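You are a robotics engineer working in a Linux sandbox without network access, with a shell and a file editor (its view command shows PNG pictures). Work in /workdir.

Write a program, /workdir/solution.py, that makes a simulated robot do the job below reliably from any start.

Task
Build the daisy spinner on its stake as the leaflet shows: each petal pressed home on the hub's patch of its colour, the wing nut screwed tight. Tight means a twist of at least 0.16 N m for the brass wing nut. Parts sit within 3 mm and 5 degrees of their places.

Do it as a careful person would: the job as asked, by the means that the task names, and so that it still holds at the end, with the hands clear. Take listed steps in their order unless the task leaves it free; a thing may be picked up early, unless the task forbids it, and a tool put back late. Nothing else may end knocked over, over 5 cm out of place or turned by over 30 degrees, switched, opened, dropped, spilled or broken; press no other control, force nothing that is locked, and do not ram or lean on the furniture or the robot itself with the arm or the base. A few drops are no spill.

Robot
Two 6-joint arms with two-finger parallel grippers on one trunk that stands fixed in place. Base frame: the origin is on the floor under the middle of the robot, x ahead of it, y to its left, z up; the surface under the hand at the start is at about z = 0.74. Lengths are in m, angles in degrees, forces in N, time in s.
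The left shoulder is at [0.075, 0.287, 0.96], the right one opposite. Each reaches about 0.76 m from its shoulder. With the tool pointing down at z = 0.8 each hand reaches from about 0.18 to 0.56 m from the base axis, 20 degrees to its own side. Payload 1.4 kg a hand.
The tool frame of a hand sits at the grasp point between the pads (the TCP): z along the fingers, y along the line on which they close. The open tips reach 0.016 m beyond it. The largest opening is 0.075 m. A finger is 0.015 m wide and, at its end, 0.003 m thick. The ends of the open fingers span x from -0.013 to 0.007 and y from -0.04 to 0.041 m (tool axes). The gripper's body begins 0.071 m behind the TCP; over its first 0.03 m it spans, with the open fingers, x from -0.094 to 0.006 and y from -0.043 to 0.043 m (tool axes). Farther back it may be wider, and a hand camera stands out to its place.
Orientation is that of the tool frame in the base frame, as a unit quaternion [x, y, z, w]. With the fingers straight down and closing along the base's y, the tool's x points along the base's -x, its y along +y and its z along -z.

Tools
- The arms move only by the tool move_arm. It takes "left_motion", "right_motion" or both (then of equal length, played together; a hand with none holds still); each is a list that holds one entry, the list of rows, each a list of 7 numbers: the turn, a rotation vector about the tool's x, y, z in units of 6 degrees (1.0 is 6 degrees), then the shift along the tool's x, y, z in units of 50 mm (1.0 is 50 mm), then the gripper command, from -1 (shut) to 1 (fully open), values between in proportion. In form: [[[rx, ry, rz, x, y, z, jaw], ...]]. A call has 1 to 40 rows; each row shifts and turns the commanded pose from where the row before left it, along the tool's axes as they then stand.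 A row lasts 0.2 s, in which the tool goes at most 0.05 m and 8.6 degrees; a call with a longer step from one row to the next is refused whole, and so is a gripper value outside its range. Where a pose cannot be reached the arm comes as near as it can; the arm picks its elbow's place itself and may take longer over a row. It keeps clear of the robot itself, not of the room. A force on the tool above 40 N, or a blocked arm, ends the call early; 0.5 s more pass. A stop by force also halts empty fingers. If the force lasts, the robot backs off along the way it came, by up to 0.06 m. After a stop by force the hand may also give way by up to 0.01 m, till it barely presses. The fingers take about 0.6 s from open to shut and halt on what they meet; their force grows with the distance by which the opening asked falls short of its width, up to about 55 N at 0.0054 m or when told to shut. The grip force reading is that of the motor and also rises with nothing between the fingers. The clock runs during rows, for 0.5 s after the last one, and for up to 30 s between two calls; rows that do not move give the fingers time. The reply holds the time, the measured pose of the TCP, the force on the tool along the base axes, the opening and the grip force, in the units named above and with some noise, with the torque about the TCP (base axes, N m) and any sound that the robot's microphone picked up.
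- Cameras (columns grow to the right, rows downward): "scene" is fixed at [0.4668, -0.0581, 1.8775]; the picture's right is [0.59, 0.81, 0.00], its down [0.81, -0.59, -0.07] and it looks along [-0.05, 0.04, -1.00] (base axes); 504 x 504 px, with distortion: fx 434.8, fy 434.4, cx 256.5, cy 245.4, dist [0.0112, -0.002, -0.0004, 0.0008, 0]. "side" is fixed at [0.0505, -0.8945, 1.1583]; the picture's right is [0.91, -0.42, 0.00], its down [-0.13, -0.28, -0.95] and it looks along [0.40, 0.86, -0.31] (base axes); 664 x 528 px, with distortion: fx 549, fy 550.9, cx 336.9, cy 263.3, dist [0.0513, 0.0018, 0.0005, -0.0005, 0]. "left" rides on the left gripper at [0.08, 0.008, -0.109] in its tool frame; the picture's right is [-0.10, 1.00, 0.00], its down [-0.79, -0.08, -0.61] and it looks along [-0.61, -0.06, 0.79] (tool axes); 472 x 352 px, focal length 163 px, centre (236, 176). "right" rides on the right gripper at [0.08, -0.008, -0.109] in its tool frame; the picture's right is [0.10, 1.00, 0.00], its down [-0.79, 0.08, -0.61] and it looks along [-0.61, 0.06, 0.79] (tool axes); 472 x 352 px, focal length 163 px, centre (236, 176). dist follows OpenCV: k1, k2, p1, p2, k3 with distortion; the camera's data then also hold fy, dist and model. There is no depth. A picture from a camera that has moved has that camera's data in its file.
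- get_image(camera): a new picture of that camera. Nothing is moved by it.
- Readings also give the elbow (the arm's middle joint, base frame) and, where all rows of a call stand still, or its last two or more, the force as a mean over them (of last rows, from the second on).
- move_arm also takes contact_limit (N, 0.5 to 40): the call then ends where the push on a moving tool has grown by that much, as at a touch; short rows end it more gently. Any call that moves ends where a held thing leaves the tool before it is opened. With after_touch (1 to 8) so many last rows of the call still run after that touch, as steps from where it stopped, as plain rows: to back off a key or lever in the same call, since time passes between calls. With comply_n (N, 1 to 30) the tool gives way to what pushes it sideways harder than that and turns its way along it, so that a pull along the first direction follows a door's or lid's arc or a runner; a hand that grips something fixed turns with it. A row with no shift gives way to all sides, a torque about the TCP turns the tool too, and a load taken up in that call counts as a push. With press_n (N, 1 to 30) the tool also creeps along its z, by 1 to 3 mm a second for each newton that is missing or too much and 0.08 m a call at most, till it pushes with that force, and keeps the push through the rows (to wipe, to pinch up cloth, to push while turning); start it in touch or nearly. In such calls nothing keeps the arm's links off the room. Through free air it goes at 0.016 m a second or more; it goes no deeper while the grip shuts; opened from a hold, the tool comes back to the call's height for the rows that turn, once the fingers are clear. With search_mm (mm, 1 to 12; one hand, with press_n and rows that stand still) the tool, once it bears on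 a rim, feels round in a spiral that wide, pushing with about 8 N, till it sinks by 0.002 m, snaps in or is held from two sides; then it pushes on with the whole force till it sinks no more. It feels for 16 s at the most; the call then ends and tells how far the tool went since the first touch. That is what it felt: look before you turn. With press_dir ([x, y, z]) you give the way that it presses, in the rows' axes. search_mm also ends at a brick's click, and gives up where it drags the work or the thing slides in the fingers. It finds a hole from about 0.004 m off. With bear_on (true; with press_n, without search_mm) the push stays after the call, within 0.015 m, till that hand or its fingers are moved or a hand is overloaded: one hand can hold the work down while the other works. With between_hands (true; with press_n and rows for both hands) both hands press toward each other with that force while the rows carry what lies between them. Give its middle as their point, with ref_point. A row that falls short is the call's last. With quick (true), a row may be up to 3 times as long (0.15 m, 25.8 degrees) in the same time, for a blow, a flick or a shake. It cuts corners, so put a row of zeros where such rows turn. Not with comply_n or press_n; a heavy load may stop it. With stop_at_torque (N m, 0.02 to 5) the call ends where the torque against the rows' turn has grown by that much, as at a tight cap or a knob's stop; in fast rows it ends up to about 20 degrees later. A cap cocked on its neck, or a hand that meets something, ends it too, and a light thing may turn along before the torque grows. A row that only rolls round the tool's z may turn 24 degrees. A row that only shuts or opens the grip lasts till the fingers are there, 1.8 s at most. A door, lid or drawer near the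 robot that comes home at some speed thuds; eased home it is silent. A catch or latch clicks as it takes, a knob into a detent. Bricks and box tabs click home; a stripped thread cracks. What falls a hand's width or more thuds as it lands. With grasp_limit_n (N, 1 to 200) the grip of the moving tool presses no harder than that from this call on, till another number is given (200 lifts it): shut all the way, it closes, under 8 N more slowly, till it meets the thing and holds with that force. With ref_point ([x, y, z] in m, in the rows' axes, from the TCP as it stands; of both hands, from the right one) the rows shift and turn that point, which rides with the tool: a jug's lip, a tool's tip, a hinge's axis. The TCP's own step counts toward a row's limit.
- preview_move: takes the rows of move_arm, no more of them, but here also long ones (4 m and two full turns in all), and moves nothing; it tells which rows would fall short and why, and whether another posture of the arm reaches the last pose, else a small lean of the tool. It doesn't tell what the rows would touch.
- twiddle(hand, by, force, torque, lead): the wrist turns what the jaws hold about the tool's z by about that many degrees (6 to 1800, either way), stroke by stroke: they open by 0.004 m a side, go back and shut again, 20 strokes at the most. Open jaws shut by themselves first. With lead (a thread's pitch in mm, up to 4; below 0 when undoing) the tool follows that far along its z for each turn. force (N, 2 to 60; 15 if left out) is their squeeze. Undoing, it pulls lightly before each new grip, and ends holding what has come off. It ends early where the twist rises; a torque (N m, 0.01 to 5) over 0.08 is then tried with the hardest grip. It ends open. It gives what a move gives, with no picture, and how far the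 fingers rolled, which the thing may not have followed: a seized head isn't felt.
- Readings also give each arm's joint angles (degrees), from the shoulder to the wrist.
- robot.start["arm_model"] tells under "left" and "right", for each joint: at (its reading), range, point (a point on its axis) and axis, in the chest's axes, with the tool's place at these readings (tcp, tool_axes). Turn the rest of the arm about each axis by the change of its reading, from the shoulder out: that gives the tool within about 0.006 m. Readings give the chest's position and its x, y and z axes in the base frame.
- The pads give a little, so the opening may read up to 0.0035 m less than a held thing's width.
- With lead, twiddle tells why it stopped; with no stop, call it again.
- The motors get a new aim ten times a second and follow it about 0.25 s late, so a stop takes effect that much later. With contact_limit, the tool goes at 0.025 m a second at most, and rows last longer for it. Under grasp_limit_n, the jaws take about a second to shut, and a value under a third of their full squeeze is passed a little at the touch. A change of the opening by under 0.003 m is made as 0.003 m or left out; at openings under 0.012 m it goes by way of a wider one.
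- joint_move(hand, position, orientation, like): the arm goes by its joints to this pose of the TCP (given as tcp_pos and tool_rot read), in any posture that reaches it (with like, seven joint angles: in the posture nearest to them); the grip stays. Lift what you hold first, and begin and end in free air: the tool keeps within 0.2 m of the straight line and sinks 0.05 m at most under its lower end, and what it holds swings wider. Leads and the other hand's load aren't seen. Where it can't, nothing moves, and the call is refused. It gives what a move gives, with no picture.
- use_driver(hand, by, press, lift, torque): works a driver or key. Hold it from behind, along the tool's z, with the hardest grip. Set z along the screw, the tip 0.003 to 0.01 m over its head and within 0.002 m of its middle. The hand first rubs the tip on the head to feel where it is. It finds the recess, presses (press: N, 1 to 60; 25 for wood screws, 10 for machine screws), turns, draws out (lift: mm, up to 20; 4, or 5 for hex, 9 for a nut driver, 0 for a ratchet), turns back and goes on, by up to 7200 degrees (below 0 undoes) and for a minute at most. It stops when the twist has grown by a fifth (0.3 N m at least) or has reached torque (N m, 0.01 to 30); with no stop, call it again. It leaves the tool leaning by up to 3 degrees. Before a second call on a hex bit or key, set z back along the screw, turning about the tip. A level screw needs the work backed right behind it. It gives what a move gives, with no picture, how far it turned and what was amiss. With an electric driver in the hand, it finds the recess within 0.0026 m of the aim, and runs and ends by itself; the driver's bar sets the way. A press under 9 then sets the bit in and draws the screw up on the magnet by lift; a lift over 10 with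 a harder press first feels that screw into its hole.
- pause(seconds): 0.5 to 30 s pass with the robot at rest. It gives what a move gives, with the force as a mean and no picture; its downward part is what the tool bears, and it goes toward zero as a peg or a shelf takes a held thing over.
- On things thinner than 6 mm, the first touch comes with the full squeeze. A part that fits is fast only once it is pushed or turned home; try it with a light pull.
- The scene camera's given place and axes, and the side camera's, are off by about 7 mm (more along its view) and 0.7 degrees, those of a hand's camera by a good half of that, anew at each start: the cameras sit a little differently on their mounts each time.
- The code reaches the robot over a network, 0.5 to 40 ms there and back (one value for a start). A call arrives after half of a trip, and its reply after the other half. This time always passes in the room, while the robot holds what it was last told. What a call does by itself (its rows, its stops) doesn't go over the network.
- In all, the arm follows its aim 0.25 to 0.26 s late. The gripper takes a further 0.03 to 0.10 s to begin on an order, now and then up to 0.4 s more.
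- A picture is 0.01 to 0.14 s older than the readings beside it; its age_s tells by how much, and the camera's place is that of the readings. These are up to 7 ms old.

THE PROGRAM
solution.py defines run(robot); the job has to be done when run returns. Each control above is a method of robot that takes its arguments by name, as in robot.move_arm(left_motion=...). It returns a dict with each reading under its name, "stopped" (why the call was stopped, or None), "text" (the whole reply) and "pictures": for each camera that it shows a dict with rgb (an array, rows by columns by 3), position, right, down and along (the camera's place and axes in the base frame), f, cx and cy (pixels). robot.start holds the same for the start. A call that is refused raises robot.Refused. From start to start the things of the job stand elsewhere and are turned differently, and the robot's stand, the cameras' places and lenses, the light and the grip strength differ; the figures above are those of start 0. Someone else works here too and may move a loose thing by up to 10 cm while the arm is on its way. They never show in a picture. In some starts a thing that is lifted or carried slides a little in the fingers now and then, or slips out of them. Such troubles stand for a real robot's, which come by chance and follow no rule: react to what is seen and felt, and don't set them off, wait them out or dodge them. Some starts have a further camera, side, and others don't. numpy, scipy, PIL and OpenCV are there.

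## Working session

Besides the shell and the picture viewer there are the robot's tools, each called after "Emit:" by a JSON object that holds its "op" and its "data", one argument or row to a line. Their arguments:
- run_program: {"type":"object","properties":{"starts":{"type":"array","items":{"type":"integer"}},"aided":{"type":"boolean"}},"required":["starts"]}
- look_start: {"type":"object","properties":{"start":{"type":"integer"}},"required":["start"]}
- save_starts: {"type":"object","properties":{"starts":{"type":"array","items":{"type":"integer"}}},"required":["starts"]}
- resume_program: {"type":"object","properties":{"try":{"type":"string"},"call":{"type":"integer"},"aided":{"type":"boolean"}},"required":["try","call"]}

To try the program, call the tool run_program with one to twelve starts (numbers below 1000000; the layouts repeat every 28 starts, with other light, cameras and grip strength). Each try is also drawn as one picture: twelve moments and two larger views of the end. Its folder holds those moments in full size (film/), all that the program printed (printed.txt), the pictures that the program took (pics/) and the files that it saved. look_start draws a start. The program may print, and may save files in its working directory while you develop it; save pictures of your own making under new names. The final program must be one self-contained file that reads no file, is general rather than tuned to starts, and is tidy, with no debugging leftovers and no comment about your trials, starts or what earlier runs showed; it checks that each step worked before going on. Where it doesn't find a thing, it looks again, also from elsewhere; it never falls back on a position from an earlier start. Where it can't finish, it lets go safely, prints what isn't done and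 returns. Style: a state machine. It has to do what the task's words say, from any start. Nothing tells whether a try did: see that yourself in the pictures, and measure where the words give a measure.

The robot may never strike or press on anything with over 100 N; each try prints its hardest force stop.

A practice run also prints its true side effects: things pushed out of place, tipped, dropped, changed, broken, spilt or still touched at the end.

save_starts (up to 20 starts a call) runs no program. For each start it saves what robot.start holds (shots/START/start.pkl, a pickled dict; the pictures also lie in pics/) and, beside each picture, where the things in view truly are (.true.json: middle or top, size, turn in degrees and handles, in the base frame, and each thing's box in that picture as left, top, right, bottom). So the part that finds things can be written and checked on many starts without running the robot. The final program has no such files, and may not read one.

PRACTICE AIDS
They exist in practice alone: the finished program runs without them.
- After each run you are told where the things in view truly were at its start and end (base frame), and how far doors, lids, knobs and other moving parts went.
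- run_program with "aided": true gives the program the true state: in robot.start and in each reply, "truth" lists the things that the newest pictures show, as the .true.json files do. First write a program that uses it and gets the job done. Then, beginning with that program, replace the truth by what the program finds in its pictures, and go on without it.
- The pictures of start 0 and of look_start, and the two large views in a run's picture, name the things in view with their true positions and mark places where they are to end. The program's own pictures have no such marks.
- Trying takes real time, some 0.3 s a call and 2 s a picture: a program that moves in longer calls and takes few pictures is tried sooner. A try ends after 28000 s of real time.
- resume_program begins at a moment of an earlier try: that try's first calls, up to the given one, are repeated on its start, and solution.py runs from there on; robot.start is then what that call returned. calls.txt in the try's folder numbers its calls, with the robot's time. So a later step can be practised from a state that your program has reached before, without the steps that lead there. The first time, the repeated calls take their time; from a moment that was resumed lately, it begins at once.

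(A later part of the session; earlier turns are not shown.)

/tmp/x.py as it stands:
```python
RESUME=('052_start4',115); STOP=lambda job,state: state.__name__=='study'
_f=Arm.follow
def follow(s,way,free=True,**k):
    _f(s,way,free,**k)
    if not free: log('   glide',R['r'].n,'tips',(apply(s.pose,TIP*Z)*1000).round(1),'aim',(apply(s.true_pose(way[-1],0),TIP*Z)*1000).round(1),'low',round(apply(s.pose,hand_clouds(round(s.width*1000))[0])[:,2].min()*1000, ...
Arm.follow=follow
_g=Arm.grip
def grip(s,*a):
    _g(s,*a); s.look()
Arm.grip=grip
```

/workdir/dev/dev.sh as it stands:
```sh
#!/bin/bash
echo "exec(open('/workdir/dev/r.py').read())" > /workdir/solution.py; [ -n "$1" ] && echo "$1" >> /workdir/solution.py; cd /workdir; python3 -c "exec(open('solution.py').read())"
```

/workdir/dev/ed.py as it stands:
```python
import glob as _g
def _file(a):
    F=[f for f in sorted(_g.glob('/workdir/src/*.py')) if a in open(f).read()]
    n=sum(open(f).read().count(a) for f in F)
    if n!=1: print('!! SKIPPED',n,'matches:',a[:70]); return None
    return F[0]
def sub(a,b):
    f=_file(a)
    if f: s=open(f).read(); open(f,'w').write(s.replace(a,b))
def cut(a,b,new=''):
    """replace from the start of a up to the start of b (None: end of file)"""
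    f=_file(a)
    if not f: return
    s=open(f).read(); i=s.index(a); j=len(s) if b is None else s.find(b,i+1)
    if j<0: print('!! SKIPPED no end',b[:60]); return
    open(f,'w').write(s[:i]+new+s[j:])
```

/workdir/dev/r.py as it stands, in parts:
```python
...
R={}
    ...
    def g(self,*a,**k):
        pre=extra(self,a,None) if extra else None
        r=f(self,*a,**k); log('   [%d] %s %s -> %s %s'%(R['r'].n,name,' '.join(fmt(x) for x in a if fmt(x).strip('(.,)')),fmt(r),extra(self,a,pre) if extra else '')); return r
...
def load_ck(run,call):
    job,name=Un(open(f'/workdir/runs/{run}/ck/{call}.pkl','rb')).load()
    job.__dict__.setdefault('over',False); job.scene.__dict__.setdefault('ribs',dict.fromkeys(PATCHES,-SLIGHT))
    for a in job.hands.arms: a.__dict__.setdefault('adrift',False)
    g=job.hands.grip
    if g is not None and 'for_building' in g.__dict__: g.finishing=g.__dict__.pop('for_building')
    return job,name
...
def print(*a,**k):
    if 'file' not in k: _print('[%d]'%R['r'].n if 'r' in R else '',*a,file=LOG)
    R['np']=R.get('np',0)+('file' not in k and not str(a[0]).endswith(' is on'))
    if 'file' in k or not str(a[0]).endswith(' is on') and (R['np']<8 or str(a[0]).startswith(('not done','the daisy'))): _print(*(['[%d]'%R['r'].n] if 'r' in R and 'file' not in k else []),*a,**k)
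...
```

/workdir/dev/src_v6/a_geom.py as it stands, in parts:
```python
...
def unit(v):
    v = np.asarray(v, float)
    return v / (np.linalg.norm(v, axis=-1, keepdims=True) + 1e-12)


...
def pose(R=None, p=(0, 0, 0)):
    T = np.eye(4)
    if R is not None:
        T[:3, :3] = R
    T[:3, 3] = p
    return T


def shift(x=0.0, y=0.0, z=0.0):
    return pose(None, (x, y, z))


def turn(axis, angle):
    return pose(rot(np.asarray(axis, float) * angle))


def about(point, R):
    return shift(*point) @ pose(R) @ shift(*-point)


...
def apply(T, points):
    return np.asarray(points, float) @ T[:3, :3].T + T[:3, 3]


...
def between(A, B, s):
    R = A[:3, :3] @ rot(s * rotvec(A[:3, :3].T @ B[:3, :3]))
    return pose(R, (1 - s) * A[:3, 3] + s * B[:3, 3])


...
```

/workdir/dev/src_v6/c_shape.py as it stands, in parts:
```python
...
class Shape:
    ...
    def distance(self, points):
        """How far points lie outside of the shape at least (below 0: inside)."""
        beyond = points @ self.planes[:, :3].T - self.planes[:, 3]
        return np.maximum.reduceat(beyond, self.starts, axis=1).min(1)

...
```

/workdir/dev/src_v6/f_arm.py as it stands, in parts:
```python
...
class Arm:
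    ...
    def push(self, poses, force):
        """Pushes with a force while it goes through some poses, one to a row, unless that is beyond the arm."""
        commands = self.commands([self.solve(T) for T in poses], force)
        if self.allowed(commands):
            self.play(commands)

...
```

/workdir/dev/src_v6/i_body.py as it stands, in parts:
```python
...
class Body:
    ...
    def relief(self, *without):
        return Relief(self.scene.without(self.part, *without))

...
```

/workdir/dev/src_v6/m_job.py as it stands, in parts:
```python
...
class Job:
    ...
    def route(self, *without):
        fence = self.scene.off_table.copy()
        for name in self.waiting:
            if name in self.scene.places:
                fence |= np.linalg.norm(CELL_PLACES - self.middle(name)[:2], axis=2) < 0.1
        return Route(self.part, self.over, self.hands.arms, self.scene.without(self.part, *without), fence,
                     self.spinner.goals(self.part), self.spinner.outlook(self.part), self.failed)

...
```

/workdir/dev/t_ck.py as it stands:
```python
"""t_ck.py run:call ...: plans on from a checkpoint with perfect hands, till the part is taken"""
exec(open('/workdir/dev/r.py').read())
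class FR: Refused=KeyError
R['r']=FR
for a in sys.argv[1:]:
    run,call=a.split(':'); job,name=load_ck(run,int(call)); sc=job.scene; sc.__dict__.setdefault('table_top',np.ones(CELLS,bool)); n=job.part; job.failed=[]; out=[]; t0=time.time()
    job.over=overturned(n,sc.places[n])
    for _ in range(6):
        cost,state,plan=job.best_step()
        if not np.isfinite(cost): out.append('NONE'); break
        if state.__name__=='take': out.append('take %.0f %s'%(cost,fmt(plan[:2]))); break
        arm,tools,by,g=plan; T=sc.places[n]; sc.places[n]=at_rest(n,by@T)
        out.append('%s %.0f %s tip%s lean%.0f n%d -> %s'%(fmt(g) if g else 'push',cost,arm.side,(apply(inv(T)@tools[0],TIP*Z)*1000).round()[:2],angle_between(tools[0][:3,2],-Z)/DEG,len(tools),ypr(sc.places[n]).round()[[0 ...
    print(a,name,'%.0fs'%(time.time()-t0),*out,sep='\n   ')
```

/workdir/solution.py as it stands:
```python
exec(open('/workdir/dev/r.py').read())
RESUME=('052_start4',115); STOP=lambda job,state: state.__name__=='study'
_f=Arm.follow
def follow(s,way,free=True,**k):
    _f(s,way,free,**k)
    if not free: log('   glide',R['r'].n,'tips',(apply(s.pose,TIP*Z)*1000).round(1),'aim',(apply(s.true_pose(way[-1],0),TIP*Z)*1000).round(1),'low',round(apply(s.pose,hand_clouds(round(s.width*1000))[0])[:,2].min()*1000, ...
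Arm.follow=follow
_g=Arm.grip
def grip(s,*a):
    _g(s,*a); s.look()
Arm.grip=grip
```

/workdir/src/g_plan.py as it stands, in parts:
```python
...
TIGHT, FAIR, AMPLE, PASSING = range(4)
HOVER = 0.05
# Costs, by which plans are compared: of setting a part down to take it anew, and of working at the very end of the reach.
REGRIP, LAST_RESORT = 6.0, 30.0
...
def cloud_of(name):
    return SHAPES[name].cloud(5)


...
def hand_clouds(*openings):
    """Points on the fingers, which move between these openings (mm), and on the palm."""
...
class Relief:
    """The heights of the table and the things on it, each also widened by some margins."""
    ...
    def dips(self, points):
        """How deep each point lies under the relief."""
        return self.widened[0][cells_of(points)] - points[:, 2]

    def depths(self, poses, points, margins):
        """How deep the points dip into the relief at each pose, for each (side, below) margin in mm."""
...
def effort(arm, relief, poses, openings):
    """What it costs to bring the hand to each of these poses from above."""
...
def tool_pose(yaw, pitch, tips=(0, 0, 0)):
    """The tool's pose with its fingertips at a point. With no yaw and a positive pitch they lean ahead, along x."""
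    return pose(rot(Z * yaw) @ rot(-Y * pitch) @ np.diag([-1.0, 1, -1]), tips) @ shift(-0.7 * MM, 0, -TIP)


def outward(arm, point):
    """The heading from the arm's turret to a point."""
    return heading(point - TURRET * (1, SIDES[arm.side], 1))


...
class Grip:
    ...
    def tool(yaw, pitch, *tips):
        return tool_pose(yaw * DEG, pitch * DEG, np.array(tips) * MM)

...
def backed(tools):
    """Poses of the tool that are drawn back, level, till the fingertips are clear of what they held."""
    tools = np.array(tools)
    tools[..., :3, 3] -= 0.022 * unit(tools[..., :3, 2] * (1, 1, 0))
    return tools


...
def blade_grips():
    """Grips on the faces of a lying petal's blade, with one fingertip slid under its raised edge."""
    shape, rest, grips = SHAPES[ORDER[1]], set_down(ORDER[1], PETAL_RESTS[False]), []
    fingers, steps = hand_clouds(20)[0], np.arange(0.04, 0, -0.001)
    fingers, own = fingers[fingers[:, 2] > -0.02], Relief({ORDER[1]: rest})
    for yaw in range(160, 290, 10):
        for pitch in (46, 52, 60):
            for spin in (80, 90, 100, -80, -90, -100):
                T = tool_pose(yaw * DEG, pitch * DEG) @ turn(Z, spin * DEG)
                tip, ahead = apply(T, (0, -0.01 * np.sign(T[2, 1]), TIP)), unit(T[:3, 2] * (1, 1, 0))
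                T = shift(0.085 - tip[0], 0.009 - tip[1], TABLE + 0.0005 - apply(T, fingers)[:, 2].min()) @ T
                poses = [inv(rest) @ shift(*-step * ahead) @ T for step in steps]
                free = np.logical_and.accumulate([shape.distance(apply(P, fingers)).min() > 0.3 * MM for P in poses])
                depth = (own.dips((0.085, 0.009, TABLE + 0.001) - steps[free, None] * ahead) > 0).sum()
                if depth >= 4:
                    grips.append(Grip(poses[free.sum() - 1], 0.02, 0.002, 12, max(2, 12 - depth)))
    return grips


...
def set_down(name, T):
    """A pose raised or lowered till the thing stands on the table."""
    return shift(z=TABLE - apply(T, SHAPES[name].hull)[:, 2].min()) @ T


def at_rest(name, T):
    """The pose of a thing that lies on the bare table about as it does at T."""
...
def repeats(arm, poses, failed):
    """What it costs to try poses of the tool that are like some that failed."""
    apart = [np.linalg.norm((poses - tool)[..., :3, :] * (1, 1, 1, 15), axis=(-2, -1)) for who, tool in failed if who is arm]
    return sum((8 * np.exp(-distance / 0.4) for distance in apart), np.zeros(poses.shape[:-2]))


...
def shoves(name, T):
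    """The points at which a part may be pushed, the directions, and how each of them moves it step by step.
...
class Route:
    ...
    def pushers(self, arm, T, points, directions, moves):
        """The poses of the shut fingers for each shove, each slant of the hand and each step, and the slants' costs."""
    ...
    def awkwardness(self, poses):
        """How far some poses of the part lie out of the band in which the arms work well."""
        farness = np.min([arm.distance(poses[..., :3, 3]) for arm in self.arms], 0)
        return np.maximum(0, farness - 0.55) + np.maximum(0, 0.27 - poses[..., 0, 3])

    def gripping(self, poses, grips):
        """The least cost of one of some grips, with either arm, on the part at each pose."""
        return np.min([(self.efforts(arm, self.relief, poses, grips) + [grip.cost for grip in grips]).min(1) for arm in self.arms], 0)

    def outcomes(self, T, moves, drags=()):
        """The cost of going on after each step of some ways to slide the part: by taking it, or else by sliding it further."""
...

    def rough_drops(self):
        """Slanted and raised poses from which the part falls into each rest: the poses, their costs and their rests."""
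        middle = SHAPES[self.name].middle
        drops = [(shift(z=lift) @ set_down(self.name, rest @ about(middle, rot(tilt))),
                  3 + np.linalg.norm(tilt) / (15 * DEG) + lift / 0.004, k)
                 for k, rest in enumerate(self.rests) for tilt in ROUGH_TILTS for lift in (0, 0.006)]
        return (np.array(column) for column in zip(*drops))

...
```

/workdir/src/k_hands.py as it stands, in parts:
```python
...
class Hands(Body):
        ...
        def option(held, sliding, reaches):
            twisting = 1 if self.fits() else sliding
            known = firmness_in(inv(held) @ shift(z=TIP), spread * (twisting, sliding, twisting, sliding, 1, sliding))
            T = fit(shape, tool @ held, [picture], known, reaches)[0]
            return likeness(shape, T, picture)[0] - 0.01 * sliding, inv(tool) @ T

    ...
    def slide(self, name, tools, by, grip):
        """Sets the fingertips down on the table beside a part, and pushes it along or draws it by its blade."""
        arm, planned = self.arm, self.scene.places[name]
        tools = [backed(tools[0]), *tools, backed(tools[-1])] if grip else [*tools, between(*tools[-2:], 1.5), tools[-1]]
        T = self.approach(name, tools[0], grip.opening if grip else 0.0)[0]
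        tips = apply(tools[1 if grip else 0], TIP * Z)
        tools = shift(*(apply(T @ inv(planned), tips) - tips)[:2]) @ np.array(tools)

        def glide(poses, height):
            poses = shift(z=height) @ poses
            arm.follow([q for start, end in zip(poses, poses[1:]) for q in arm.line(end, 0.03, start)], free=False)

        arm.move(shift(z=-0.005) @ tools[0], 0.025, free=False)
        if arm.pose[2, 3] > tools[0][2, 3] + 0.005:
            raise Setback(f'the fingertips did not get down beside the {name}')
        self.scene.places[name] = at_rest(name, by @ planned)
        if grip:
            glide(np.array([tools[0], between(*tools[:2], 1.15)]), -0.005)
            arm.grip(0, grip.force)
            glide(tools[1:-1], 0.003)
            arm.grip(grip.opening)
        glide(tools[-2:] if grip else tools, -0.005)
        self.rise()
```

```bash
cd /workdir; grep -v best_ runs/055_start4/log.txt | cut -c1-170; ls runs/055_start4/pics | grep png | tr '\n' ' '; cat dev/pic.py
```

```text
== 115 t0 cpu1 decide orange aside left
== 115 t0 cpu6 slide orange aside left
   [120] sight orange [-164.3    0.   -13.   778.6   -6.   741.6] -> [-164.6    0.7  -13.8  779.3   -6.6  743.3] 
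   [122] sight orange [-164.6    0.7  -13.8  779.3   -6.6  743.3] -> [-164.5    1.   -13.7  780.2   -6.3  742.4] 
   glide 123 tips [673.5 -53.  752.5] aim [672.3 -53.3 745. ] low 743.3 [-3. -2.  2.]
   [124] down miss [1.2 0.2 7.5] F[-3. -2.  2.]
   glide 125 tips [698.2 -44.1 752. ] aim [695.1 -42.3 745. ] low 742.7 [-2. -1.  1.]
   [127] grip 0 12 -> None w0.0
   glide 129 tips [615.7 -89.4 751.3] aim [614.2 -88.7 753. ] low 748.9 [ 1.  0. -1.]
   [131] grip 0.02 -> None w20.1
   glide 133 tips [602.6 -95.5 751.3] aim [594.4 -98.3 745. ] low 741.5 [1. 1. 0.]
== 135 t221 cpu7 study orange aside right
== 135 t221 cpu7 leave_nut orange aside right
== 135 t221 cpu7 put_away orange aside right
== 135 t221 cpu7 put_away orange aside right
== 135 t221 cpu7 lay_down orange aside right
== 135 t221 cpu7 park orange aside right
[137] not done: not built in are hub, yellow, orange, red, purple, blue, green, centre, nut
140_left.png 146_right.png 148_right.png 150_right.png 153_right.png 155_right.png 157_right.png 159_right.png 161_right.png """pictures of a run by call number"""
def pic_files(run):
    calls=[l.split() for l in open(f'/workdir/runs/{run}/calls.txt') if l[0].isdigit()]
    ns=[int(c[0]) for c in calls if c[3]=='get_image']
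    fs=sorted((f for f in glob.glob(f'/workdir/runs/{run}/pics/*.png') if not f.split('/')[-1].startswith('000')),key=lambda f:int(f.split('/')[-1].split('_')[0]))
    return dict(zip(ns,fs))
def show(run,calls,cols=3,sc=1,box=None):
    F=pic_files(run); ims=[]
    for n in calls:
        im=np.array(Image.open(F[n]).convert('RGB')); im=im[box[1]:box[3],box[0]:box[2]] if box else im
        im=cv2.resize(im,None,fx=sc,fy=sc,interpolation=cv2.INTER_CUBIC); cv2.putText(im,str(n),(4,16),0,0.5,(255,255,0),1); ims.append(im)
    tile(ims,min(cols,len(ims)))
def last_ck(run,call):
    n=max(k for k in (int(f[:-4]) for f in os.listdir(f'/workdir/runs/{run}/ck') if f.endswith('pkl')) if k<=call); return load_ck(run,n)[0]
def replay(run,call,job=None,width=None):
    """the Picture of a call, posed as the program would have it (without the turret's play)"""
    f=pic_files(run)[call]; d=from_file(f)
    if 'scene' in f: return Picture(d,camera_pose(d))
    job=job or last_ck(run,call); arm=[a for a in job.hands.arms if a.side in f.split('/')[-1]][0]
    meta=f'/workdir/runs/{run}/ck/pics.txt'; M={int(l.split()[0]):np.array(l.split()[1:],float) for l in open(meta)} if os.path.exists(meta) else {}
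    if call in M: width,P=M[call][0],M[call][1:].reshape(4,4)
    else: P=arm.true_pose(inverse(arm.side,camera_pose(d)@inv(MOUNTS[arm.side])),0)@arm.mount
    p=Picture(d,P,[(hand_shape_seen(arm.width if width is None else width),inv(arm.mount))],arm.table_colour); p.tool=P@inv(arm.mount); return p
```

```bash
cd /workdir; python3 - <<'E'
import cv2,numpy as np
ims=[cv2.resize(cv2.imread(f'runs/055_start4/pics/{n}_right.png')[110:250,160:320],None,fx=4,fy=4,interpolation=cv2.INTER_CUBIC) for n in (150,153,155,157)]
cv2.imwrite('view/a.png',np.vstack([np.hstack(ims[:2]),np.hstack(ims[2:])]))
E
```

```text
(no output)
```

View /workdir/view/a.png

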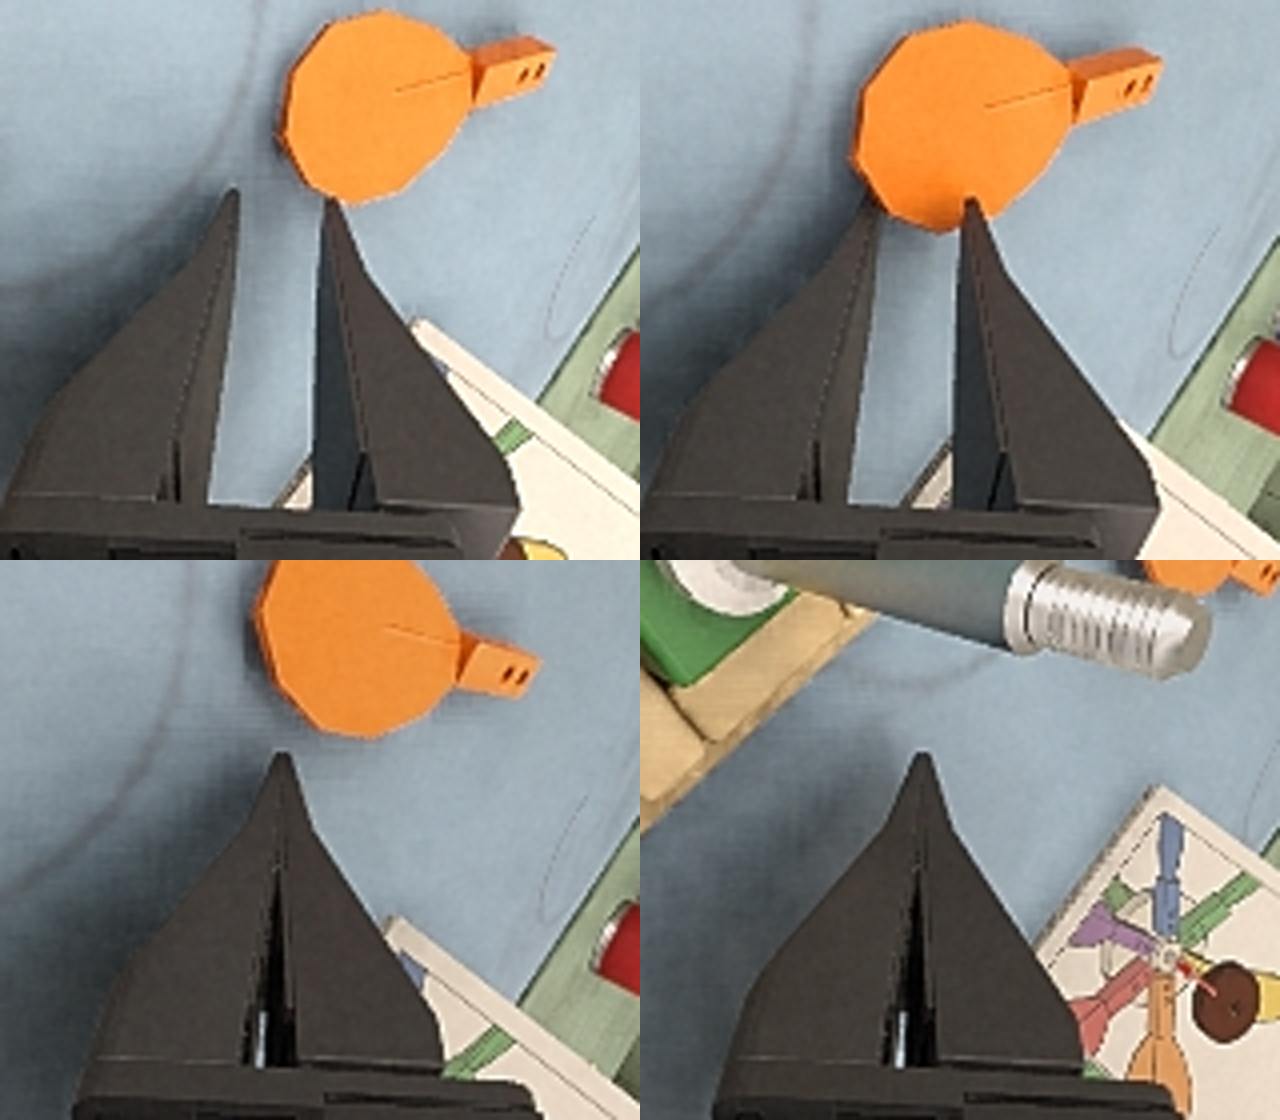

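```bash
cd /workdir; cat > /tmp/e.py <<'E'
exec(open('/workdir/dev/ed.py').read())
sub('''            glide(np.array([tools[0], between(*tools[:2], 1.15)]), -0.005)
            arm.grip(0, grip.force)
''','''            glide(np.array([tools[0], between(*tools[:2], 1.15)]), -0.016)
            arm.grip(0, grip.force)
''')
sub('0.02, 0.002, 12, max','0.02, 0.002, 7, max')
E
python3 /tmp/e.py; cat > /tmp/v.py <<'E'
import cv2,numpy as np,sys,glob
fs=sorted(glob.glob(f'/workdir/runs/{sys.argv[1]}/pics/*t.png'),key=lambda f:int(f.split('/')[-1].split('_')[0]))
k=eval(sys.argv[2])
ims=[cv2.resize(cv2.imread(fs[n])[110:250,160:320],None,fx=3,fy=3,interpolation=cv2.INTER_CUBIC) for n in k]
cv2.imwrite('/workdir/view/a.png',np.hstack(ims))
E
```

```text
(no output)
```

Emit:
{"op": "resume_program", "data": {
  "try": "052_start4",
  "call": 115,
  "aided": true
}}

```text
start 4: the program ran to its end; ended at 228 s after 22 calls; force stops 0; side effects: none; picture: runs/056_start4/film.png
truly, at the start (base frame, m): spinner hub middle [0.521, 0.204, 0.752], turned 99.0 degrees; daisy centre middle [0.621, 0.105, 0.748], turned 5.0 degrees; red petal middle [0.416, -0.342, 0.758], turned 171.0 degrees; orange petal middle [0.729, -0.022, 0.748], turned 137.0 degrees; yellow petal middle [0.291, -0.197, 0.748], turned 121.0 degrees; green petal middle [0.369, -0.001, 0.748], turned -84.0 degrees; blue petal middle [0.552, -0.192, 0.748], turned -8.0 degrees; purple petal middle [0.665, 0.119, 0.748], turned 3.0 degrees; brass wing nut middle [0.414, 0.167, 0.748], turned -14.0 degrees; spinner stake middle [0.465, 0.03, 0.787], turned -135.0 degrees; right petal rack middle [0.403, -0.269, 0.754], turned -129.0 degrees
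truly, at the end (base frame, m): spinner hub middle [0.521, 0.204, 0.752], turned 99.0 degrees; daisy centre middle [0.3, 0.008, 0.748], turned -87.0 degrees; red petal middle [0.416, -0.342, 0.758], turned 171.0 degrees; orange petal middle [0.738, -0.011, 0.748], turned 109.0 degrees; yellow petal middle [0.291, -0.197, 0.748], turned 121.0 degrees; green petal middle [0.369, -0.001, 0.748], turned -84.0 degrees; blue petal middle [0.32, -0.075, 0.748], turned -88.0 degrees; purple petal middle [0.665, 0.119, 0.748], turned 4.0 degrees; brass wing nut middle [0.414, 0.167, 0.748], turned -14.0 degrees; clay pot middle [0.382, -0.707, 0.777], turned -135.0 degrees; right petal rack middle [0.403, -0.269, 0.754], turned -129.0 degrees
[137] not done: not built in are hub, yellow, orange, red, purple, blue, green, centre, nut
cpu 8 mem 174
```

```bash
cd /workdir; grep "glide\|grip" runs/056_start4/log.txt | cut -c1-170; python3 /tmp/v.py 056_start4 "(-5,-4,-3)"
```

```text
   glide 123 tips [673.9 -54.3 751.5] aim [672.4 -52.8 745. ] low 742.2 [-5. -2.  3.]
   glide 125 tips [704.  -45.6 751.9] aim [695.2 -41.8 734. ] low 742.5 [-2. -1.  3.]
   [127] grip 0 7 -> None w0.0
   glide 129 tips [615.2 -89.1 751. ] aim [614.3 -88.3 753. ] low 748.5 [ 1.  0. -1.]
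   [131] grip 0.02 -> None w20.1
   glide 133 tips [602.5 -95.1 751.1] aim [594.5 -97.8 745. ] low 741.3 [1. 1. 0.]
```

View /workdir/view/a.png

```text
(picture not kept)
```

```bash
cd /workdir; cat > /tmp/c.py <<'E'
exec(open('/workdir/dev/r.py').read())
class FR: Refused=KeyError
R['r']=FR
def allgrips():
    shape, rest, grips = SHAPES[ORDER[1]], set_down(ORDER[1], PETAL_RESTS[False]), []
    fingers, steps = hand_clouds(20)[0], np.arange(0.04, 0, -0.001)
    fingers, own = fingers[fingers[:, 2] > -0.02], Relief({ORDER[1]: rest})
    for yaw in range(170, 300, 7):
        for pitch in (54,58,62):
            for spin in (80,90,100,-80,-90,-100):
                T = tool_pose(yaw * DEG, pitch * DEG) @ turn(Z, spin * DEG)
                tip, ahead = apply(T, (0, -0.01 * np.sign(T[2, 1]), TIP)), unit(T[:3, 2] * (1, 1, 0))
                T = shift(0.085 - tip[0], 0.009 - tip[1], TABLE + 0.0005 - apply(T, fingers)[:, 2].min()) @ T
                poses = [inv(rest) @ shift(*-step * ahead) @ T for step in steps]
                free = np.logical_and.accumulate([shape.distance(apply(P, fingers)).min() > 0.3 * MM for P in poses])
                depth = (own.dips((0.085, 0.009, TABLE + 0.001) - steps[free, None] * ahead) > 0).sum()
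                if depth >= 8:
                    grips.append(((yaw,pitch,spin,int(depth)),poses[free.sum() - 1]))
    return grips
G=allgrips(); print(len(G))
for a in ('052_start4:115','052_start32:103','052_start60:103'):
    run,call=a.split(':'); job,name=load_ck(run,int(call)); job.failed=[]; r=job.route(); T0=job.scene.places['orange']
    print(a)
    for rotn in range(0,-91,-15):
      T=about(T0[:3,3],rot(Z*rotn*DEG))@T0
      vals=r.outcomes(T,SHIFTS); out=[]
      for arm in job.hands.arms:
        P=np.array([T@g[1] for g in G]); e=np.maximum(effort(arm,r.relief,P,(0.02,0.002)),effort(arm,r.relief,backed(P),(0.02,0.002)))
        res=[]
        for k in np.argsort(e)[:12]:
            if not np.isfinite(e[k]): continue
            Q=SHIFTS@P[k]; ee=np.maximum(*[effort(arm,r.relief,q.reshape(-1,4,4),(0.02,0.002)).reshape(Q.shape[:2]) for q in (Q,backed(Q))]); ee=np.maximum.accumulate(ee,1)
            c=ee+vals; w,s=np.unravel_index(c.argmin(),c.shape)
            res.append((round(c.min(),1),round(e[k],1),G[k][0],int(w),int(s)))
        out.append((arm.side,int(np.isfinite(e).sum()),sorted(res)[:1]))
      print('  ',rotn,'dip %.1f'%(r.relief.depths(T[None],cloud_of('orange'),((0,0),))[0,0]*1000),out)
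E
python3 /tmp/c.py | sed 's/np.float64//g'
```

```text
262
052_start4:115
   0 dip 0.0 [('left', 0, []), ('right', 0, [])]
   -15 dip 0.0 [('left', 0, []), ('right', 0, [])]
   -30 dip 0.0 [('left', 0, []), ('right', 8, [((40.4), (5.0), (226, 54, 100, 9), 7, 3)])]
   -45 dip 0.0 [('left', 12, [((32.5), (1.0), (170, 62, 80, 8), 11, 7)]), ('right', 12, [((40.7), (6.4), (233, 54, 100, 11), 17, 2)])]
   -60 dip 21.1 [('left', 31, [((15.6), (1.1), (205, 58, 80, 14), 11, 9)]), ('right', 0, [])]
   -75 dip 21.0 [('left', 0, []), ('right', 0, [])]
   -90 dip 20.9 [('left', 0, []), ('right', 0, [])]
052_start32:103
   0 dip 0.0 [('left', 0, []), ('right', 0, [])]
   -15 dip 0.0 [('left', 0, []), ('right', 0, [])]
   -30 dip 0.0 [('left', 0, []), ('right', 7, [((41.4), (5.1), (219, 54, 90, 13), 7, 2)])]
   -45 dip 0.0 [('left', 12, [((34.2), (1.0), (170, 62, 80, 8), 11, 7)]), ('right', 9, [((78.2), (42.1), (240, 54, -80, 8), 10, 2)])]
   -60 dip 6.3 [('left', 27, [((37.4), (1.1), (205, 58, 80, 14), 13, 3)]), ('right', 0, [])]
   -75 dip 27.7 [('left', 2, [((74.6), (39.4), (254, 54, -80, 11), 15, 5)]), ('right', 0, [])]
   -90 dip 20.9 [('left', 0, []), ('right', 0, [])]
052_start60:103
   0 dip 0.0 [('left', 0, []), ('right', 0, [])]
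   -15 dip 0.0 [('left', 0, []), ('right', 1, [((inf), (38.4), (240, 54, -80, 8), 0, 0)])]
   -30 dip 0.0 [('left', 0, []), ('right', 4, [((inf), (5.4), (212, 54, 80, 12), 0, 0)])]
   -45 dip 0.0 [('left', 13, [((31.1), (1.0), (177, 58, 80, 8), 12, 5)]), ('right', 3, [((inf), (4.0), (233, 62, -80, 10), 0, 0)])]
   -60 dip 6.3 [('left', 27, [((33.9), (1.1), (205, 58, 80, 14), 14, 2)]), ('right', 0, [])]
   -75 dip 24.2 [('left', 0, []), ('right', 0, [])]
   -90 dip 20.3 [('left', 0, []), ('right', 0, [])]
```

```bash
cd /workdir; cat > /tmp/e.py <<'E'
exec(open('/workdir/dev/ed.py').read())
sub('for yaw in range(160, 290, 10):','for yaw in range(170, 290, 7):')
sub('for pitch in (46, 52, 60):','for pitch in (57, 60, 63):')
sub('for spin in (80, 90, 100, -80, -90, -100):','for spin in (80, 90, -90, -100):')
sub('if depth >= 4:','if depth >= 8:')
sub('max(2, 12 - depth)','max(2, 14 - depth)')
sub('-0.016)','-0.008)')
E
python3 /tmp/e.py; python3 dev/t_ck.py 052_start4:115 052_start32:103 052_start60:103
```

```text
052_start4:115
   decide
   6s
   push 140 right tip[88. 35.] lean52 n3 -> [-177.  779.   -6.]
   push 140 right tip[75. 36.] lean52 n3 -> [167. 779.  -6.]
   push 141 left tip[ 88. -29.] lean55 n3 -> [-180.  779.   -6.]
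   push 140 right tip[75. 36.] lean52 n3 -> [165. 779.  -6.]
   push 141 left tip[ 88. -29.] lean55 n3 -> [178. 779.  -6.]
   push 141 right tip[75. 36.] lean52 n3 -> [163. 779.  -6.]
052_start32:103
   decide
   5s
   push 143 right tip[88. 35.] lean52 n3 -> [-177.  798.    7.]
   push 142 right tip[75. 36.] lean52 n3 -> [168. 798.   7.]
   push 142 left tip[ 88. -29.] lean55 n3 -> [-179.  798.    7.]
   push 143 right tip[75. 36.] lean52 n3 -> [165. 798.   7.]
   push 142 left tip[ 88. -34.] lean52 n3 -> [178. 798.   7.]
   push 142 right tip[88. 33.] lean52 n3 -> [165. 798.   7.]
052_start60:103
   decide
   6s
   push 139 right tip[88. 36.] lean52 n3 -> [-177.  771.  -28.]
   push 140 right tip[75. 36.] lean52 n3 -> [168. 771. -28.]
   push 139 left tip[ 88. -29.] lean55 n3 -> [-179.  771.  -28.]
   push 141 right tip[75. 36.] lean52 n3 -> [166. 771. -28.]
   push 139 left tip[ 88. -34.] lean52 n3 -> [179. 771. -28.]
   push 139 right tip[88. 36.] lean52 n3 -> [166. 771. -28.]
```

```bash
cd /workdir; cat > /tmp/d.py <<'E'
exec(open('/workdir/dev/r.py').read())
class FR: Refused=KeyError
R['r']=FR
for a in ('052_start4:115','052_start32:103','052_start60:103'):
    run,call=a.split(':'); job,name=load_ck(run,int(call)); job.failed=[]; r=job.route(); T=job.scene.places['orange']
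    pts,dirs,moves=shoves('orange',T); vals=r.outcomes(T,moves,blade_grips())
    print(a,ypr(job.scene.places['first rack']).round())
    for w in (7,9):
        print(' vals',vals[w].round())
        for arm in job.hands.arms:
            P,c=r.pushers(arm,T,pts,dirs,moves); e=effort(arm,r.relief,P[w].reshape(-1,4,4),(0,)).reshape(P.shape[1:3]); e=np.maximum.accumulate(e,1)+c[w][:,None]
            print('   ',arm.side,e.min(0).round(),[SLANTS[k] for k in e.argmin(0)[[2,4,6]]])
E
python3 /tmp/d.py
```

```text
052_start4:115 [ 34.   0.   0. 743. 146. 740.]
 vals [inf inf 41. 41. 42. 42. 43. inf inf inf]
    left [inf inf inf inf inf inf inf inf inf inf] [(-25, 0, 0), (-25, 0, 0), (-25, 0, 0)]
    right [ 3.  4.  4.  5.  7.  8. 43. inf inf inf] [(52, 0, 90), (58, 0, 90), (58, 0, 90)]
 vals [inf inf 41. 41. 42. 42. 42. 43. inf inf]
    left [inf inf inf inf inf inf inf inf inf inf] [(-25, 0, 0), (-25, 0, 0), (-25, 0, 0)]
    right [ 2.  2.  3.  5.  6.  6.  6. inf inf inf] [(52, 0, -45), (52, 0, 90), (52, 0, 90)]
052_start32:103 [ 35.   0.   0. 765. 159. 740.]
 vals [inf inf 43. 43. 43. 44. 44. inf inf inf]
    left [inf inf inf inf inf inf inf inf inf inf] [(-25, 0, 0), (-25, 0, 0), (-25, 0, 0)]
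    right [ 3.  4.  4.  7.  7.  9. inf inf inf inf] [(52, 0, 90), (58, 0, 90), (-25, 0, 0)]
 vals [inf inf 43. 43. 43. 44. 44. 45. inf inf]
    left [inf inf inf inf inf inf inf inf inf inf] [(-25, 0, 0), (-25, 0, 0), (-25, 0, 0)]
    right [ 3.  3.  4.  6.  6.  6. 37. inf inf inf] [(52, 0, -45), (52, 0, 90), (52, 0, 90)]
052_start60:103 [ 34.   0.   0. 733. 128. 740.]
 vals [inf inf 40. 40. 40. 40. 41. inf inf inf]
    left [inf inf inf inf inf inf inf inf inf inf] [(-25, 0, 0), (-25, 0, 0), (-25, 0, 0)]
    right [ 4.  5.  7.  7.  8. 42. inf inf inf inf] [(58, 0, 90), (58, 0, 90), (-25, 0, 0)]
 vals [inf inf 40. 40. 40. 41. 41. 41. inf inf]
    left [inf inf inf inf inf inf inf inf inf inf] [(-25, 0, 0), (-25, 0, 0), (-25, 0, 0)]
    right [ 3.  3.  3.  3.  4.  6.  7. 10. inf inf] [(52, 0, 90), (52, 0, 90), (58, 0, 90)]
```

```bash
cd /workdir; cat > /tmp/e.py <<'E'
exec(open('/workdir/dev/ed.py').read())
cut('    def gripping(self, poses, grips):','    def rough_drops(self):','''    def gripping(self, poses):
        """The least cost of a grip, with either arm, on the part at each pose."""
        return np.min([(self.efforts(arm, self.relief, poses, self.grips) + [grip.cost for grip in self.grips]).min(1) for arm in self.arms], 0)

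    def pinching(self, arm, tools):
        """The cost of sliding the fingers onto a blade or off it, for each pose of the tool."""
        poses = tools.reshape(-1, 4, 4)
        return np.max([effort(arm, self.relief, P, (PINCH, 0)) for P in (poses, backed(poses))], 0).reshape(tools.shape[:-2])

    def drawing(self, poses, grips):
        """The least cost of drawing a petal by its blade some way toward an arm, from each pose."""
        tools, costs = poses[:, None] @ np.array([grip.pose for grip in grips]), []
        for arm in self.arms:
            inward = shift(*rot(Z * outward(arm, poses[0, :3, 3])) @ (-0.05 * X))
            costs.append(np.maximum(self.pinching(arm, tools), self.pinching(arm, inward @ tools)) + [grip.cost for grip in grips])
        return np.min(costs, axis=(0, 2))

    def outcomes(self, T, moves, pinches=()):
        """The cost of going on after each step of some ways to slide the part: by taking it, or else by sliding it further."""
        dips = Relief(self.places, self.off_table).depths((moves @ T).reshape(-1, 4, 4), cloud_of(self.name), ((0, -2.5), (8, -2.5)))
        dips = dips.reshape(*moves.shape[:2], 2)
        caught = np.maximum.accumulate(dips[..., 0] > np.maximum(0, dips[0, 0, 0] + 0.0025 - PUSHES / 5), 1)
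        values = np.where(caught, np.inf, 25 * PUSHES + 0.4 * np.cumsum(dips[..., 1] > 0, 1))
        values[:, :2] = np.inf
        free = np.isfinite(values)
        if free.any():
            ends = moves[free] @ at_rest(self.name, T)
            further = np.where(self.awkwardness(ends) < self.awkwardness(T) - 0.01, 0, self.drawing(ends, pinches) if pinches else np.inf)
            values[free] += np.minimum(self.gripping(ends), 12 + 100 * self.awkwardness(ends) + further)
        return values

    def best_slide(self, T):
        """The cost of sliding the part to where it is better to take, the arm, its poses, how the part is moved, and the grip.

        Without a grip, the shut fingers push.
        """
        lies_flat = self.name in PATCHES and not self.over and gap(T, at_rest(self.name, T))[1] < 3 * DEG
        pinches, options = blade_grips() if lies_flat and self.awkwardness(T) > 0.08 else [], []

        def consider(arm, poses, costs, efforts, moves, values, grips=None):
            costs = (costs + repeats(arm, poses[:, :, 0], self.failed))[..., None] + values[:, None] + np.maximum.accumulate(efforts, 2)
            way, k, step = np.unravel_index(costs.argmin(), costs.shape)
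            options.append((float(costs.min()), arm, poses[way, k, :step + 1], moves[way, step], grips and grips[k]))

        points, directions, moves = shoves(self.name, T)
        values = self.outcomes(T, moves, pinches)
        for arm in self.arms:
            poses, costs = self.pushers(arm, T, points, directions, moves)
            efforts = effort(arm, self.relief, poses.reshape(-1, 4, 4), (0,)).reshape(poses.shape[:3])
            consider(arm, poses, costs, efforts, moves, values)
            grips = [grip for grip in pinches if np.isfinite(self.pinching(arm, T @ grip.pose))]
            if grips:
                poses = SHIFTS[:, None] @ np.array([T @ grip.pose for grip in grips])[:, None]
                consider(arm, poses, np.array([grip.cost for grip in grips]), self.pinching(arm, poses), SHIFTS, self.outcomes(T, SHIFTS), grips)
        return min(options, key=lambda option: option[0])

''')
sub('hand_clouds(20)[0], np.arange(0.04, 0, -0.001)','hand_clouds(round(PINCH / MM))[0], np.arange(0.04, 0, -0.001)')
sub('0.02, 0.002, 7, max','PINCH, 0.002, 7, max')
sub('HOVER = 0.05\n','HOVER, PINCH = 0.05, 0.02\n')
E
python3 /tmp/e.py; python3 dev/t_ck.py 052_start4:115 052_start32:103 052_start60:103 051_start14:109
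```

```text
052_start4:115
   decide
   10s
   push 148 right tip[88. 36.] lean52 n7 -> [157. 779.  -6.]
   G(p-57 [96.  4. 12.] o20) 77 left tip[96.  4.] lean57 n10 -> [157. 692.  17.]
   take 33 (left,G(p-50 [13.  0.  7.] o28))
052_start32:103
   decide
   11s
   push 153 right tip[75. 36.] lean58 n6 -> [158. 798.   7.]
   G(p-57 [96.  4. 12.] o20) 68 left tip[96.  4.] lean57 n10 -> [158. 711.  30.]
   take 22 (left,G(p-50 [24.  0.  7.] o28))
052_start60:103
   decide
   9s
   push 148 right tip[88. 36.] lean58 n7 -> [157. 771. -28.]
   G(p-57 [96.  4. 12.] o20) 83 left tip[96.  4.] lean57 n9 -> [157. 691. -28.]
   G(p-57 [96.  4. 12.] o20) 33 left tip[96.  4.] lean57 n9 -> [157. 634.  29.]
   take 12 (left,G(p-36 [23.  0.  6.] o28))
051_start14:109
   decide
   3s
   push 33 left tip[26. 36.] lean55 n10 -> [-49. 601. 144.]
   take 12 (left,G(p36 [2. 0. 6.] o28))
```

```bash
cd /workdir; sed -i "s/STOP=lambda job,state: state.__name__=='study'/STOP=lambda job,state: state.__name__=='study' and job.handlings>=H0.setdefault(0,job.handlings)+2 or state.__name__=='carry'\nH0={}/" /tmp/x.py; dev/dev.sh "$(cat /tmp/x.py)"
```

```text
(no output)
```

Emit:
{"op": "resume_program", "data": {
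  "try": "052_start4",
  "call": 115,
  "aided": true
}}

```text
start 4: the program ran to its end; ended at 279 s after 49 calls; force stops 0; side effects: none; picture: runs/057_start4/film.png
truly, at the start (base frame, m): spinner hub middle [0.521, 0.204, 0.752], turned 99.0 degrees; daisy centre middle [0.621, 0.105, 0.748], turned 5.0 degrees; red petal middle [0.416, -0.342, 0.758], turned 171.0 degrees; orange petal middle [0.729, -0.022, 0.748], turned 137.0 degrees; yellow petal middle [0.291, -0.197, 0.748], turned 121.0 degrees; green petal middle [0.369, -0.001, 0.748], turned -84.0 degrees; blue petal middle [0.552, -0.192, 0.748], turned -8.0 degrees; purple petal middle [0.665, 0.119, 0.748], turned 3.0 degrees; brass wing nut middle [0.414, 0.167, 0.748], turned -14.0 degrees; spinner stake middle [0.465, 0.03, 0.787], turned -135.0 degrees; right petal rack middle [0.403, -0.269, 0.754], turned -129.0 degrees
truly, at the end (base frame, m): spinner hub middle [0.521, 0.204, 0.752], turned 99.0 degrees; daisy centre middle [0.3, 0.008, 0.748], turned -87.0 degrees; red petal middle [0.416, -0.342, 0.758], turned 171.0 degrees; orange petal middle [0.741, 0.003, 0.748], turned 92.0 degrees; yellow petal middle [0.291, -0.197, 0.748], turned 121.0 degrees; green petal middle [0.369, -0.001, 0.748], turned -84.0 degrees; blue petal middle [0.32, -0.075, 0.748], turned -88.0 degrees; purple petal middle [0.599, 0.304, 0.748], turned 59.0 degrees; brass wing nut middle [0.414, 0.167, 0.748], turned -14.0 degrees; clay pot middle [0.382, -0.707, 0.777], turned -135.0 degrees; right petal rack middle [0.403, -0.269, 0.754], turned -129.0 degrees
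[164] not done: not built in are hub, yellow, orange, red, purple, blue, green, centre, nut
cpu 24 mem 181
```

```bash
cd /workdir; grep "glide\|grip\|==\|update orange\|best_slide" runs/057_start4/log.txt | sed 's/  */ /g' | uniq| cut -c1-170; ls runs/057_start4/pics | grep png | tr '\n' ' '
```

```text
== 115 t0 cpu1 decide orange aside left
 [115] best_slide [-164.3 0. -13. 778.6 -6. 741.6] -> (52.08,right,.,[-39.1 0. 0. 177.9 489.3 0. ],None) 
== 115 t0 cpu5 slide orange aside left
 glide 123 tips [707.1 -66.1 743.8] aim [706.3 -65.9 739.1] low 741.7 [-3. -2. 2.]
 glide 125 tips [714.2 -6. 749.9] aim [709.3 -7.2 739.1] low 747.8 [ 1. 0. -0.]
== 127 t213 cpu6 study orange aside right
 [133] update orange -> 0.7849 [150.4 0. -13. 787.5 -17.1 741.6] rib -1.8
== 133 t221 cpu7 decide orange aside right
 [133] best_slide [150.4 0. -13. 787.5 -17.1 741.6] -> (39.42,left,.,[ 0. 0. 0. -90. 0. 0.],G(p-57 [96. 4. 12.] o20)) 
 [133] best_slide [150.4 0. -13. 787.5 -17.1 741.6] -> (37.49,left,.,[ 0. 0. 0. -77.9 45. 0. ],G(p-55 [91. 6. 12.] o20)) 
== 133 t221 cpu16 study purple aside right
 [141] update orange -> 0.506 [150. 0. -13. 782.5 -15.7 741.6] rib -1.9
== 141 t248 cpu19 decide purple aside left
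 [141] best_slide [-56.4 0. -13. 638.5 162.1 741.6] -> (inf,left,.,[0. 0. 0. 0. 0. 0.],None) 
== 141 t248 cpu21 take purple aside left
 glide 147 tips [640.4 160.8 748.5] aim [639.6 159.7 744.1] low 741.3 [-2. -0. 4.]
 [150] grip 0 200 -> None w17.1
== 153 t262 cpu21 carry purple aside left
== 153 t262 cpu21 leave_nut purple aside left
== 153 t262 cpu21 put_away purple aside left
 glide 158 tips [555.3 308.7 747.7] aim [553.9 308. 745.7] low 741.4 [-1. 1. 1.]
 [160] grip 0.0231 -> None w23.2
== 162 t274 cpu24 put_away purple aside left
== 162 t274 cpu24 lay_down purple aside left
== 162 t274 cpu24 park purple aside left
140_left.png 146_right.png 148_right.png 150_right.png 153_right.png 157_right.png 160_right.png 167_left.png 170_left.png 173_left.png 175_left.png 178_left.png 179_left.png 181_left.png 183_left.png 186_left.png 189_left.png 191_left.png 
```

```bash
cd /workdir; sed -i "s/RESUME=('052_start4',115); STOP=.*/RESUME=('057_start4',153); STOP=lambda job,state: state.__name__=='decide' and job.handlings>=H0.setdefault(0,job.handlings)+2 or state.__name__=='carry' and job.part=='orange'/" /tmp/x.py; dev/dev.sh "$(cat /tmp/x.py)"
```

```text
(no output)
```

Emit:
{"op": "resume_program", "data": {
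  "try": "057_start4",
  "call": 153,
  "aided": true
}}

```text
start 4: the program ran to its end; ended at 358 s after 48 calls; force stops 0; side effects: none; picture: runs/058_start4/film.png
truly, at the start (base frame, m): spinner hub middle [0.521, 0.204, 0.752], turned 99.0 degrees; daisy centre middle [0.621, 0.105, 0.748], turned 5.0 degrees; red petal middle [0.416, -0.342, 0.758], turned 171.0 degrees; orange petal middle [0.729, -0.022, 0.748], turned 137.0 degrees; yellow petal middle [0.291, -0.197, 0.748], turned 121.0 degrees; green petal middle [0.369, -0.001, 0.748], turned -84.0 degrees; blue petal middle [0.552, -0.192, 0.748], turned -8.0 degrees; purple petal middle [0.665, 0.119, 0.748], turned 3.0 degrees; brass wing nut middle [0.414, 0.167, 0.748], turned -14.0 degrees; spinner stake middle [0.465, 0.03, 0.787], turned -135.0 degrees; right petal rack middle [0.403, -0.269, 0.754], turned -129.0 degrees
truly, at the end (base frame, m): spinner hub middle [0.521, 0.204, 0.752], turned 99.0 degrees; daisy centre middle [0.3, 0.008, 0.748], turned -87.0 degrees; red petal middle [0.416, -0.342, 0.758], turned 171.0 degrees; orange petal middle [0.741, 0.003, 0.748], turned 92.0 degrees; yellow petal middle [0.291, -0.197, 0.748], turned 121.0 degrees; green petal middle [0.369, -0.001, 0.748], turned -84.0 degrees; blue petal middle [0.32, -0.075, 0.748], turned -88.0 degrees; purple petal middle [0.615, 0.247, 0.748], turned 177.0 degrees; brass wing nut middle [0.414, 0.167, 0.748], turned -14.0 degrees; clay pot middle [0.382, -0.707, 0.777], turned -135.0 degrees; right petal rack middle [0.403, -0.269, 0.754], turned -129.0 degrees
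[156] carry: the purple has slipped out of the fingers
[189] carry: the left arm was stopped in row 22 (left hand): the held thing left the tool; the commanded pose is now the measured one
[201] not done: not built in are hub, yellow, orange, red, purple, blue, green, centre, nut
cpu 25 mem 183
```

```bash
cd /workdir; grep "glide\|grip\|==\|update orange\|best_slide" runs/058_start4/log.txt | sed 's/  */ /g' | uniq| cut -c1-170; ls runs/058_start4/pics | grep png | tr '\n' ' '
```

```text
== 153 t0 cpu0 carry purple aside left
== 156 t267 cpu2 recover purple aside left
== 157 t269 cpu2 calibrate purple aside left
== 157 t269 cpu2 search purple aside left
 [160] update orange -> 0.7178 [150.7 0. -13. 780.8 -16.7 741.6] rib -1.9
== 160 t274 cpu3 choose purple aside None
== 160 t274 cpu4 study orange aside None
 [166] update orange -> 0.681 [150.2 0. -13. 785.8 -18.8 741.6] rib -2.0
== 166 t288 cpu5 decide orange aside left
 [166] best_slide [150.2 0. -13. 785.8 -18.8 741.6] -> (39.18,left,.,[ 0. 0. 0. -90. 0. 0.],G(p-57 [96. 4. 12.] o20)) 
 [166] best_slide [150.2 0. -13. 785.8 -18.8 741.6] -> (37.32,left,.,[ 0. 0. 0. -77.9 45. 0. ],G(p-55 [91. 6. 12.] o20)) 
== 166 t288 cpu15 study purple aside left
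 [172] update orange -> 0.4979 [149.7 0. -13. 782.1 -16.7 741.6] rib -2.0
== 172 t304 cpu17 decide purple aside left
 [172] best_slide [-56.7 0. -13. 636.6 164.3 741.6] -> (inf,left,.,[0. 0. 0. 0. 0. 0.],None) 
== 172 t304 cpu19 take purple aside left
 glide 178 tips [636.9 163.4 748.2] aim [636.9 163.2 744.1] low 741.1 [-2. -0. 4.]
 [181] grip 0 200 -> None w16.7
== 184 t316 cpu19 carry purple aside left
== 187 t322 cpu21 carry purple aside left
== 189 t329 cpu23 recover purple aside left
== 190 t331 cpu23 calibrate purple aside left
== 190 t331 cpu23 search purple aside left
 [193] update orange -> 0.7174 [150.7 0. -13. 780.8 -16.7 741.6] rib -2.0
== 193 t337 cpu24 choose purple aside None
== 193 t337 cpu24 study orange aside None
 [199] update orange -> 0.7415 [150.4 0. -13. 785. -17.7 741.6] rib -2.0
== 199 t350 cpu25 decide orange aside left
== 199 t350 cpu25 leave_nut orange aside left
== 199 t350 cpu25 put_away orange aside left
== 199 t350 cpu25 lay_down orange aside left
== 199 t350 cpu25 park orange aside left
184_left.png 187_left.png 192_scene.png 195_left.png 198_left.png 202_left.png 205_left.png 208_left.png 210_left.png 212_left.png 213_left.png 215_left.png 218_left.png 221_left.png 228_scene.png 231_left.png 234_left.png 
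```

```bash
cd /workdir; sed -i "s/RESUME=('057_start4',153); STOP=.*/RESUME=('057_start4',133); STOP=lambda job,state: job.moved_aside.extend(['purple']*5) or state.__name__=='decide' and job.handlings>=H0.setdefault(0,job.handlings)+1 or state.__name__=='carry' and job.part=='orange'/" /tmp/x.py; dev/dev.sh "$(cat /tmp/x.py)"
```

```text
(no output)
```

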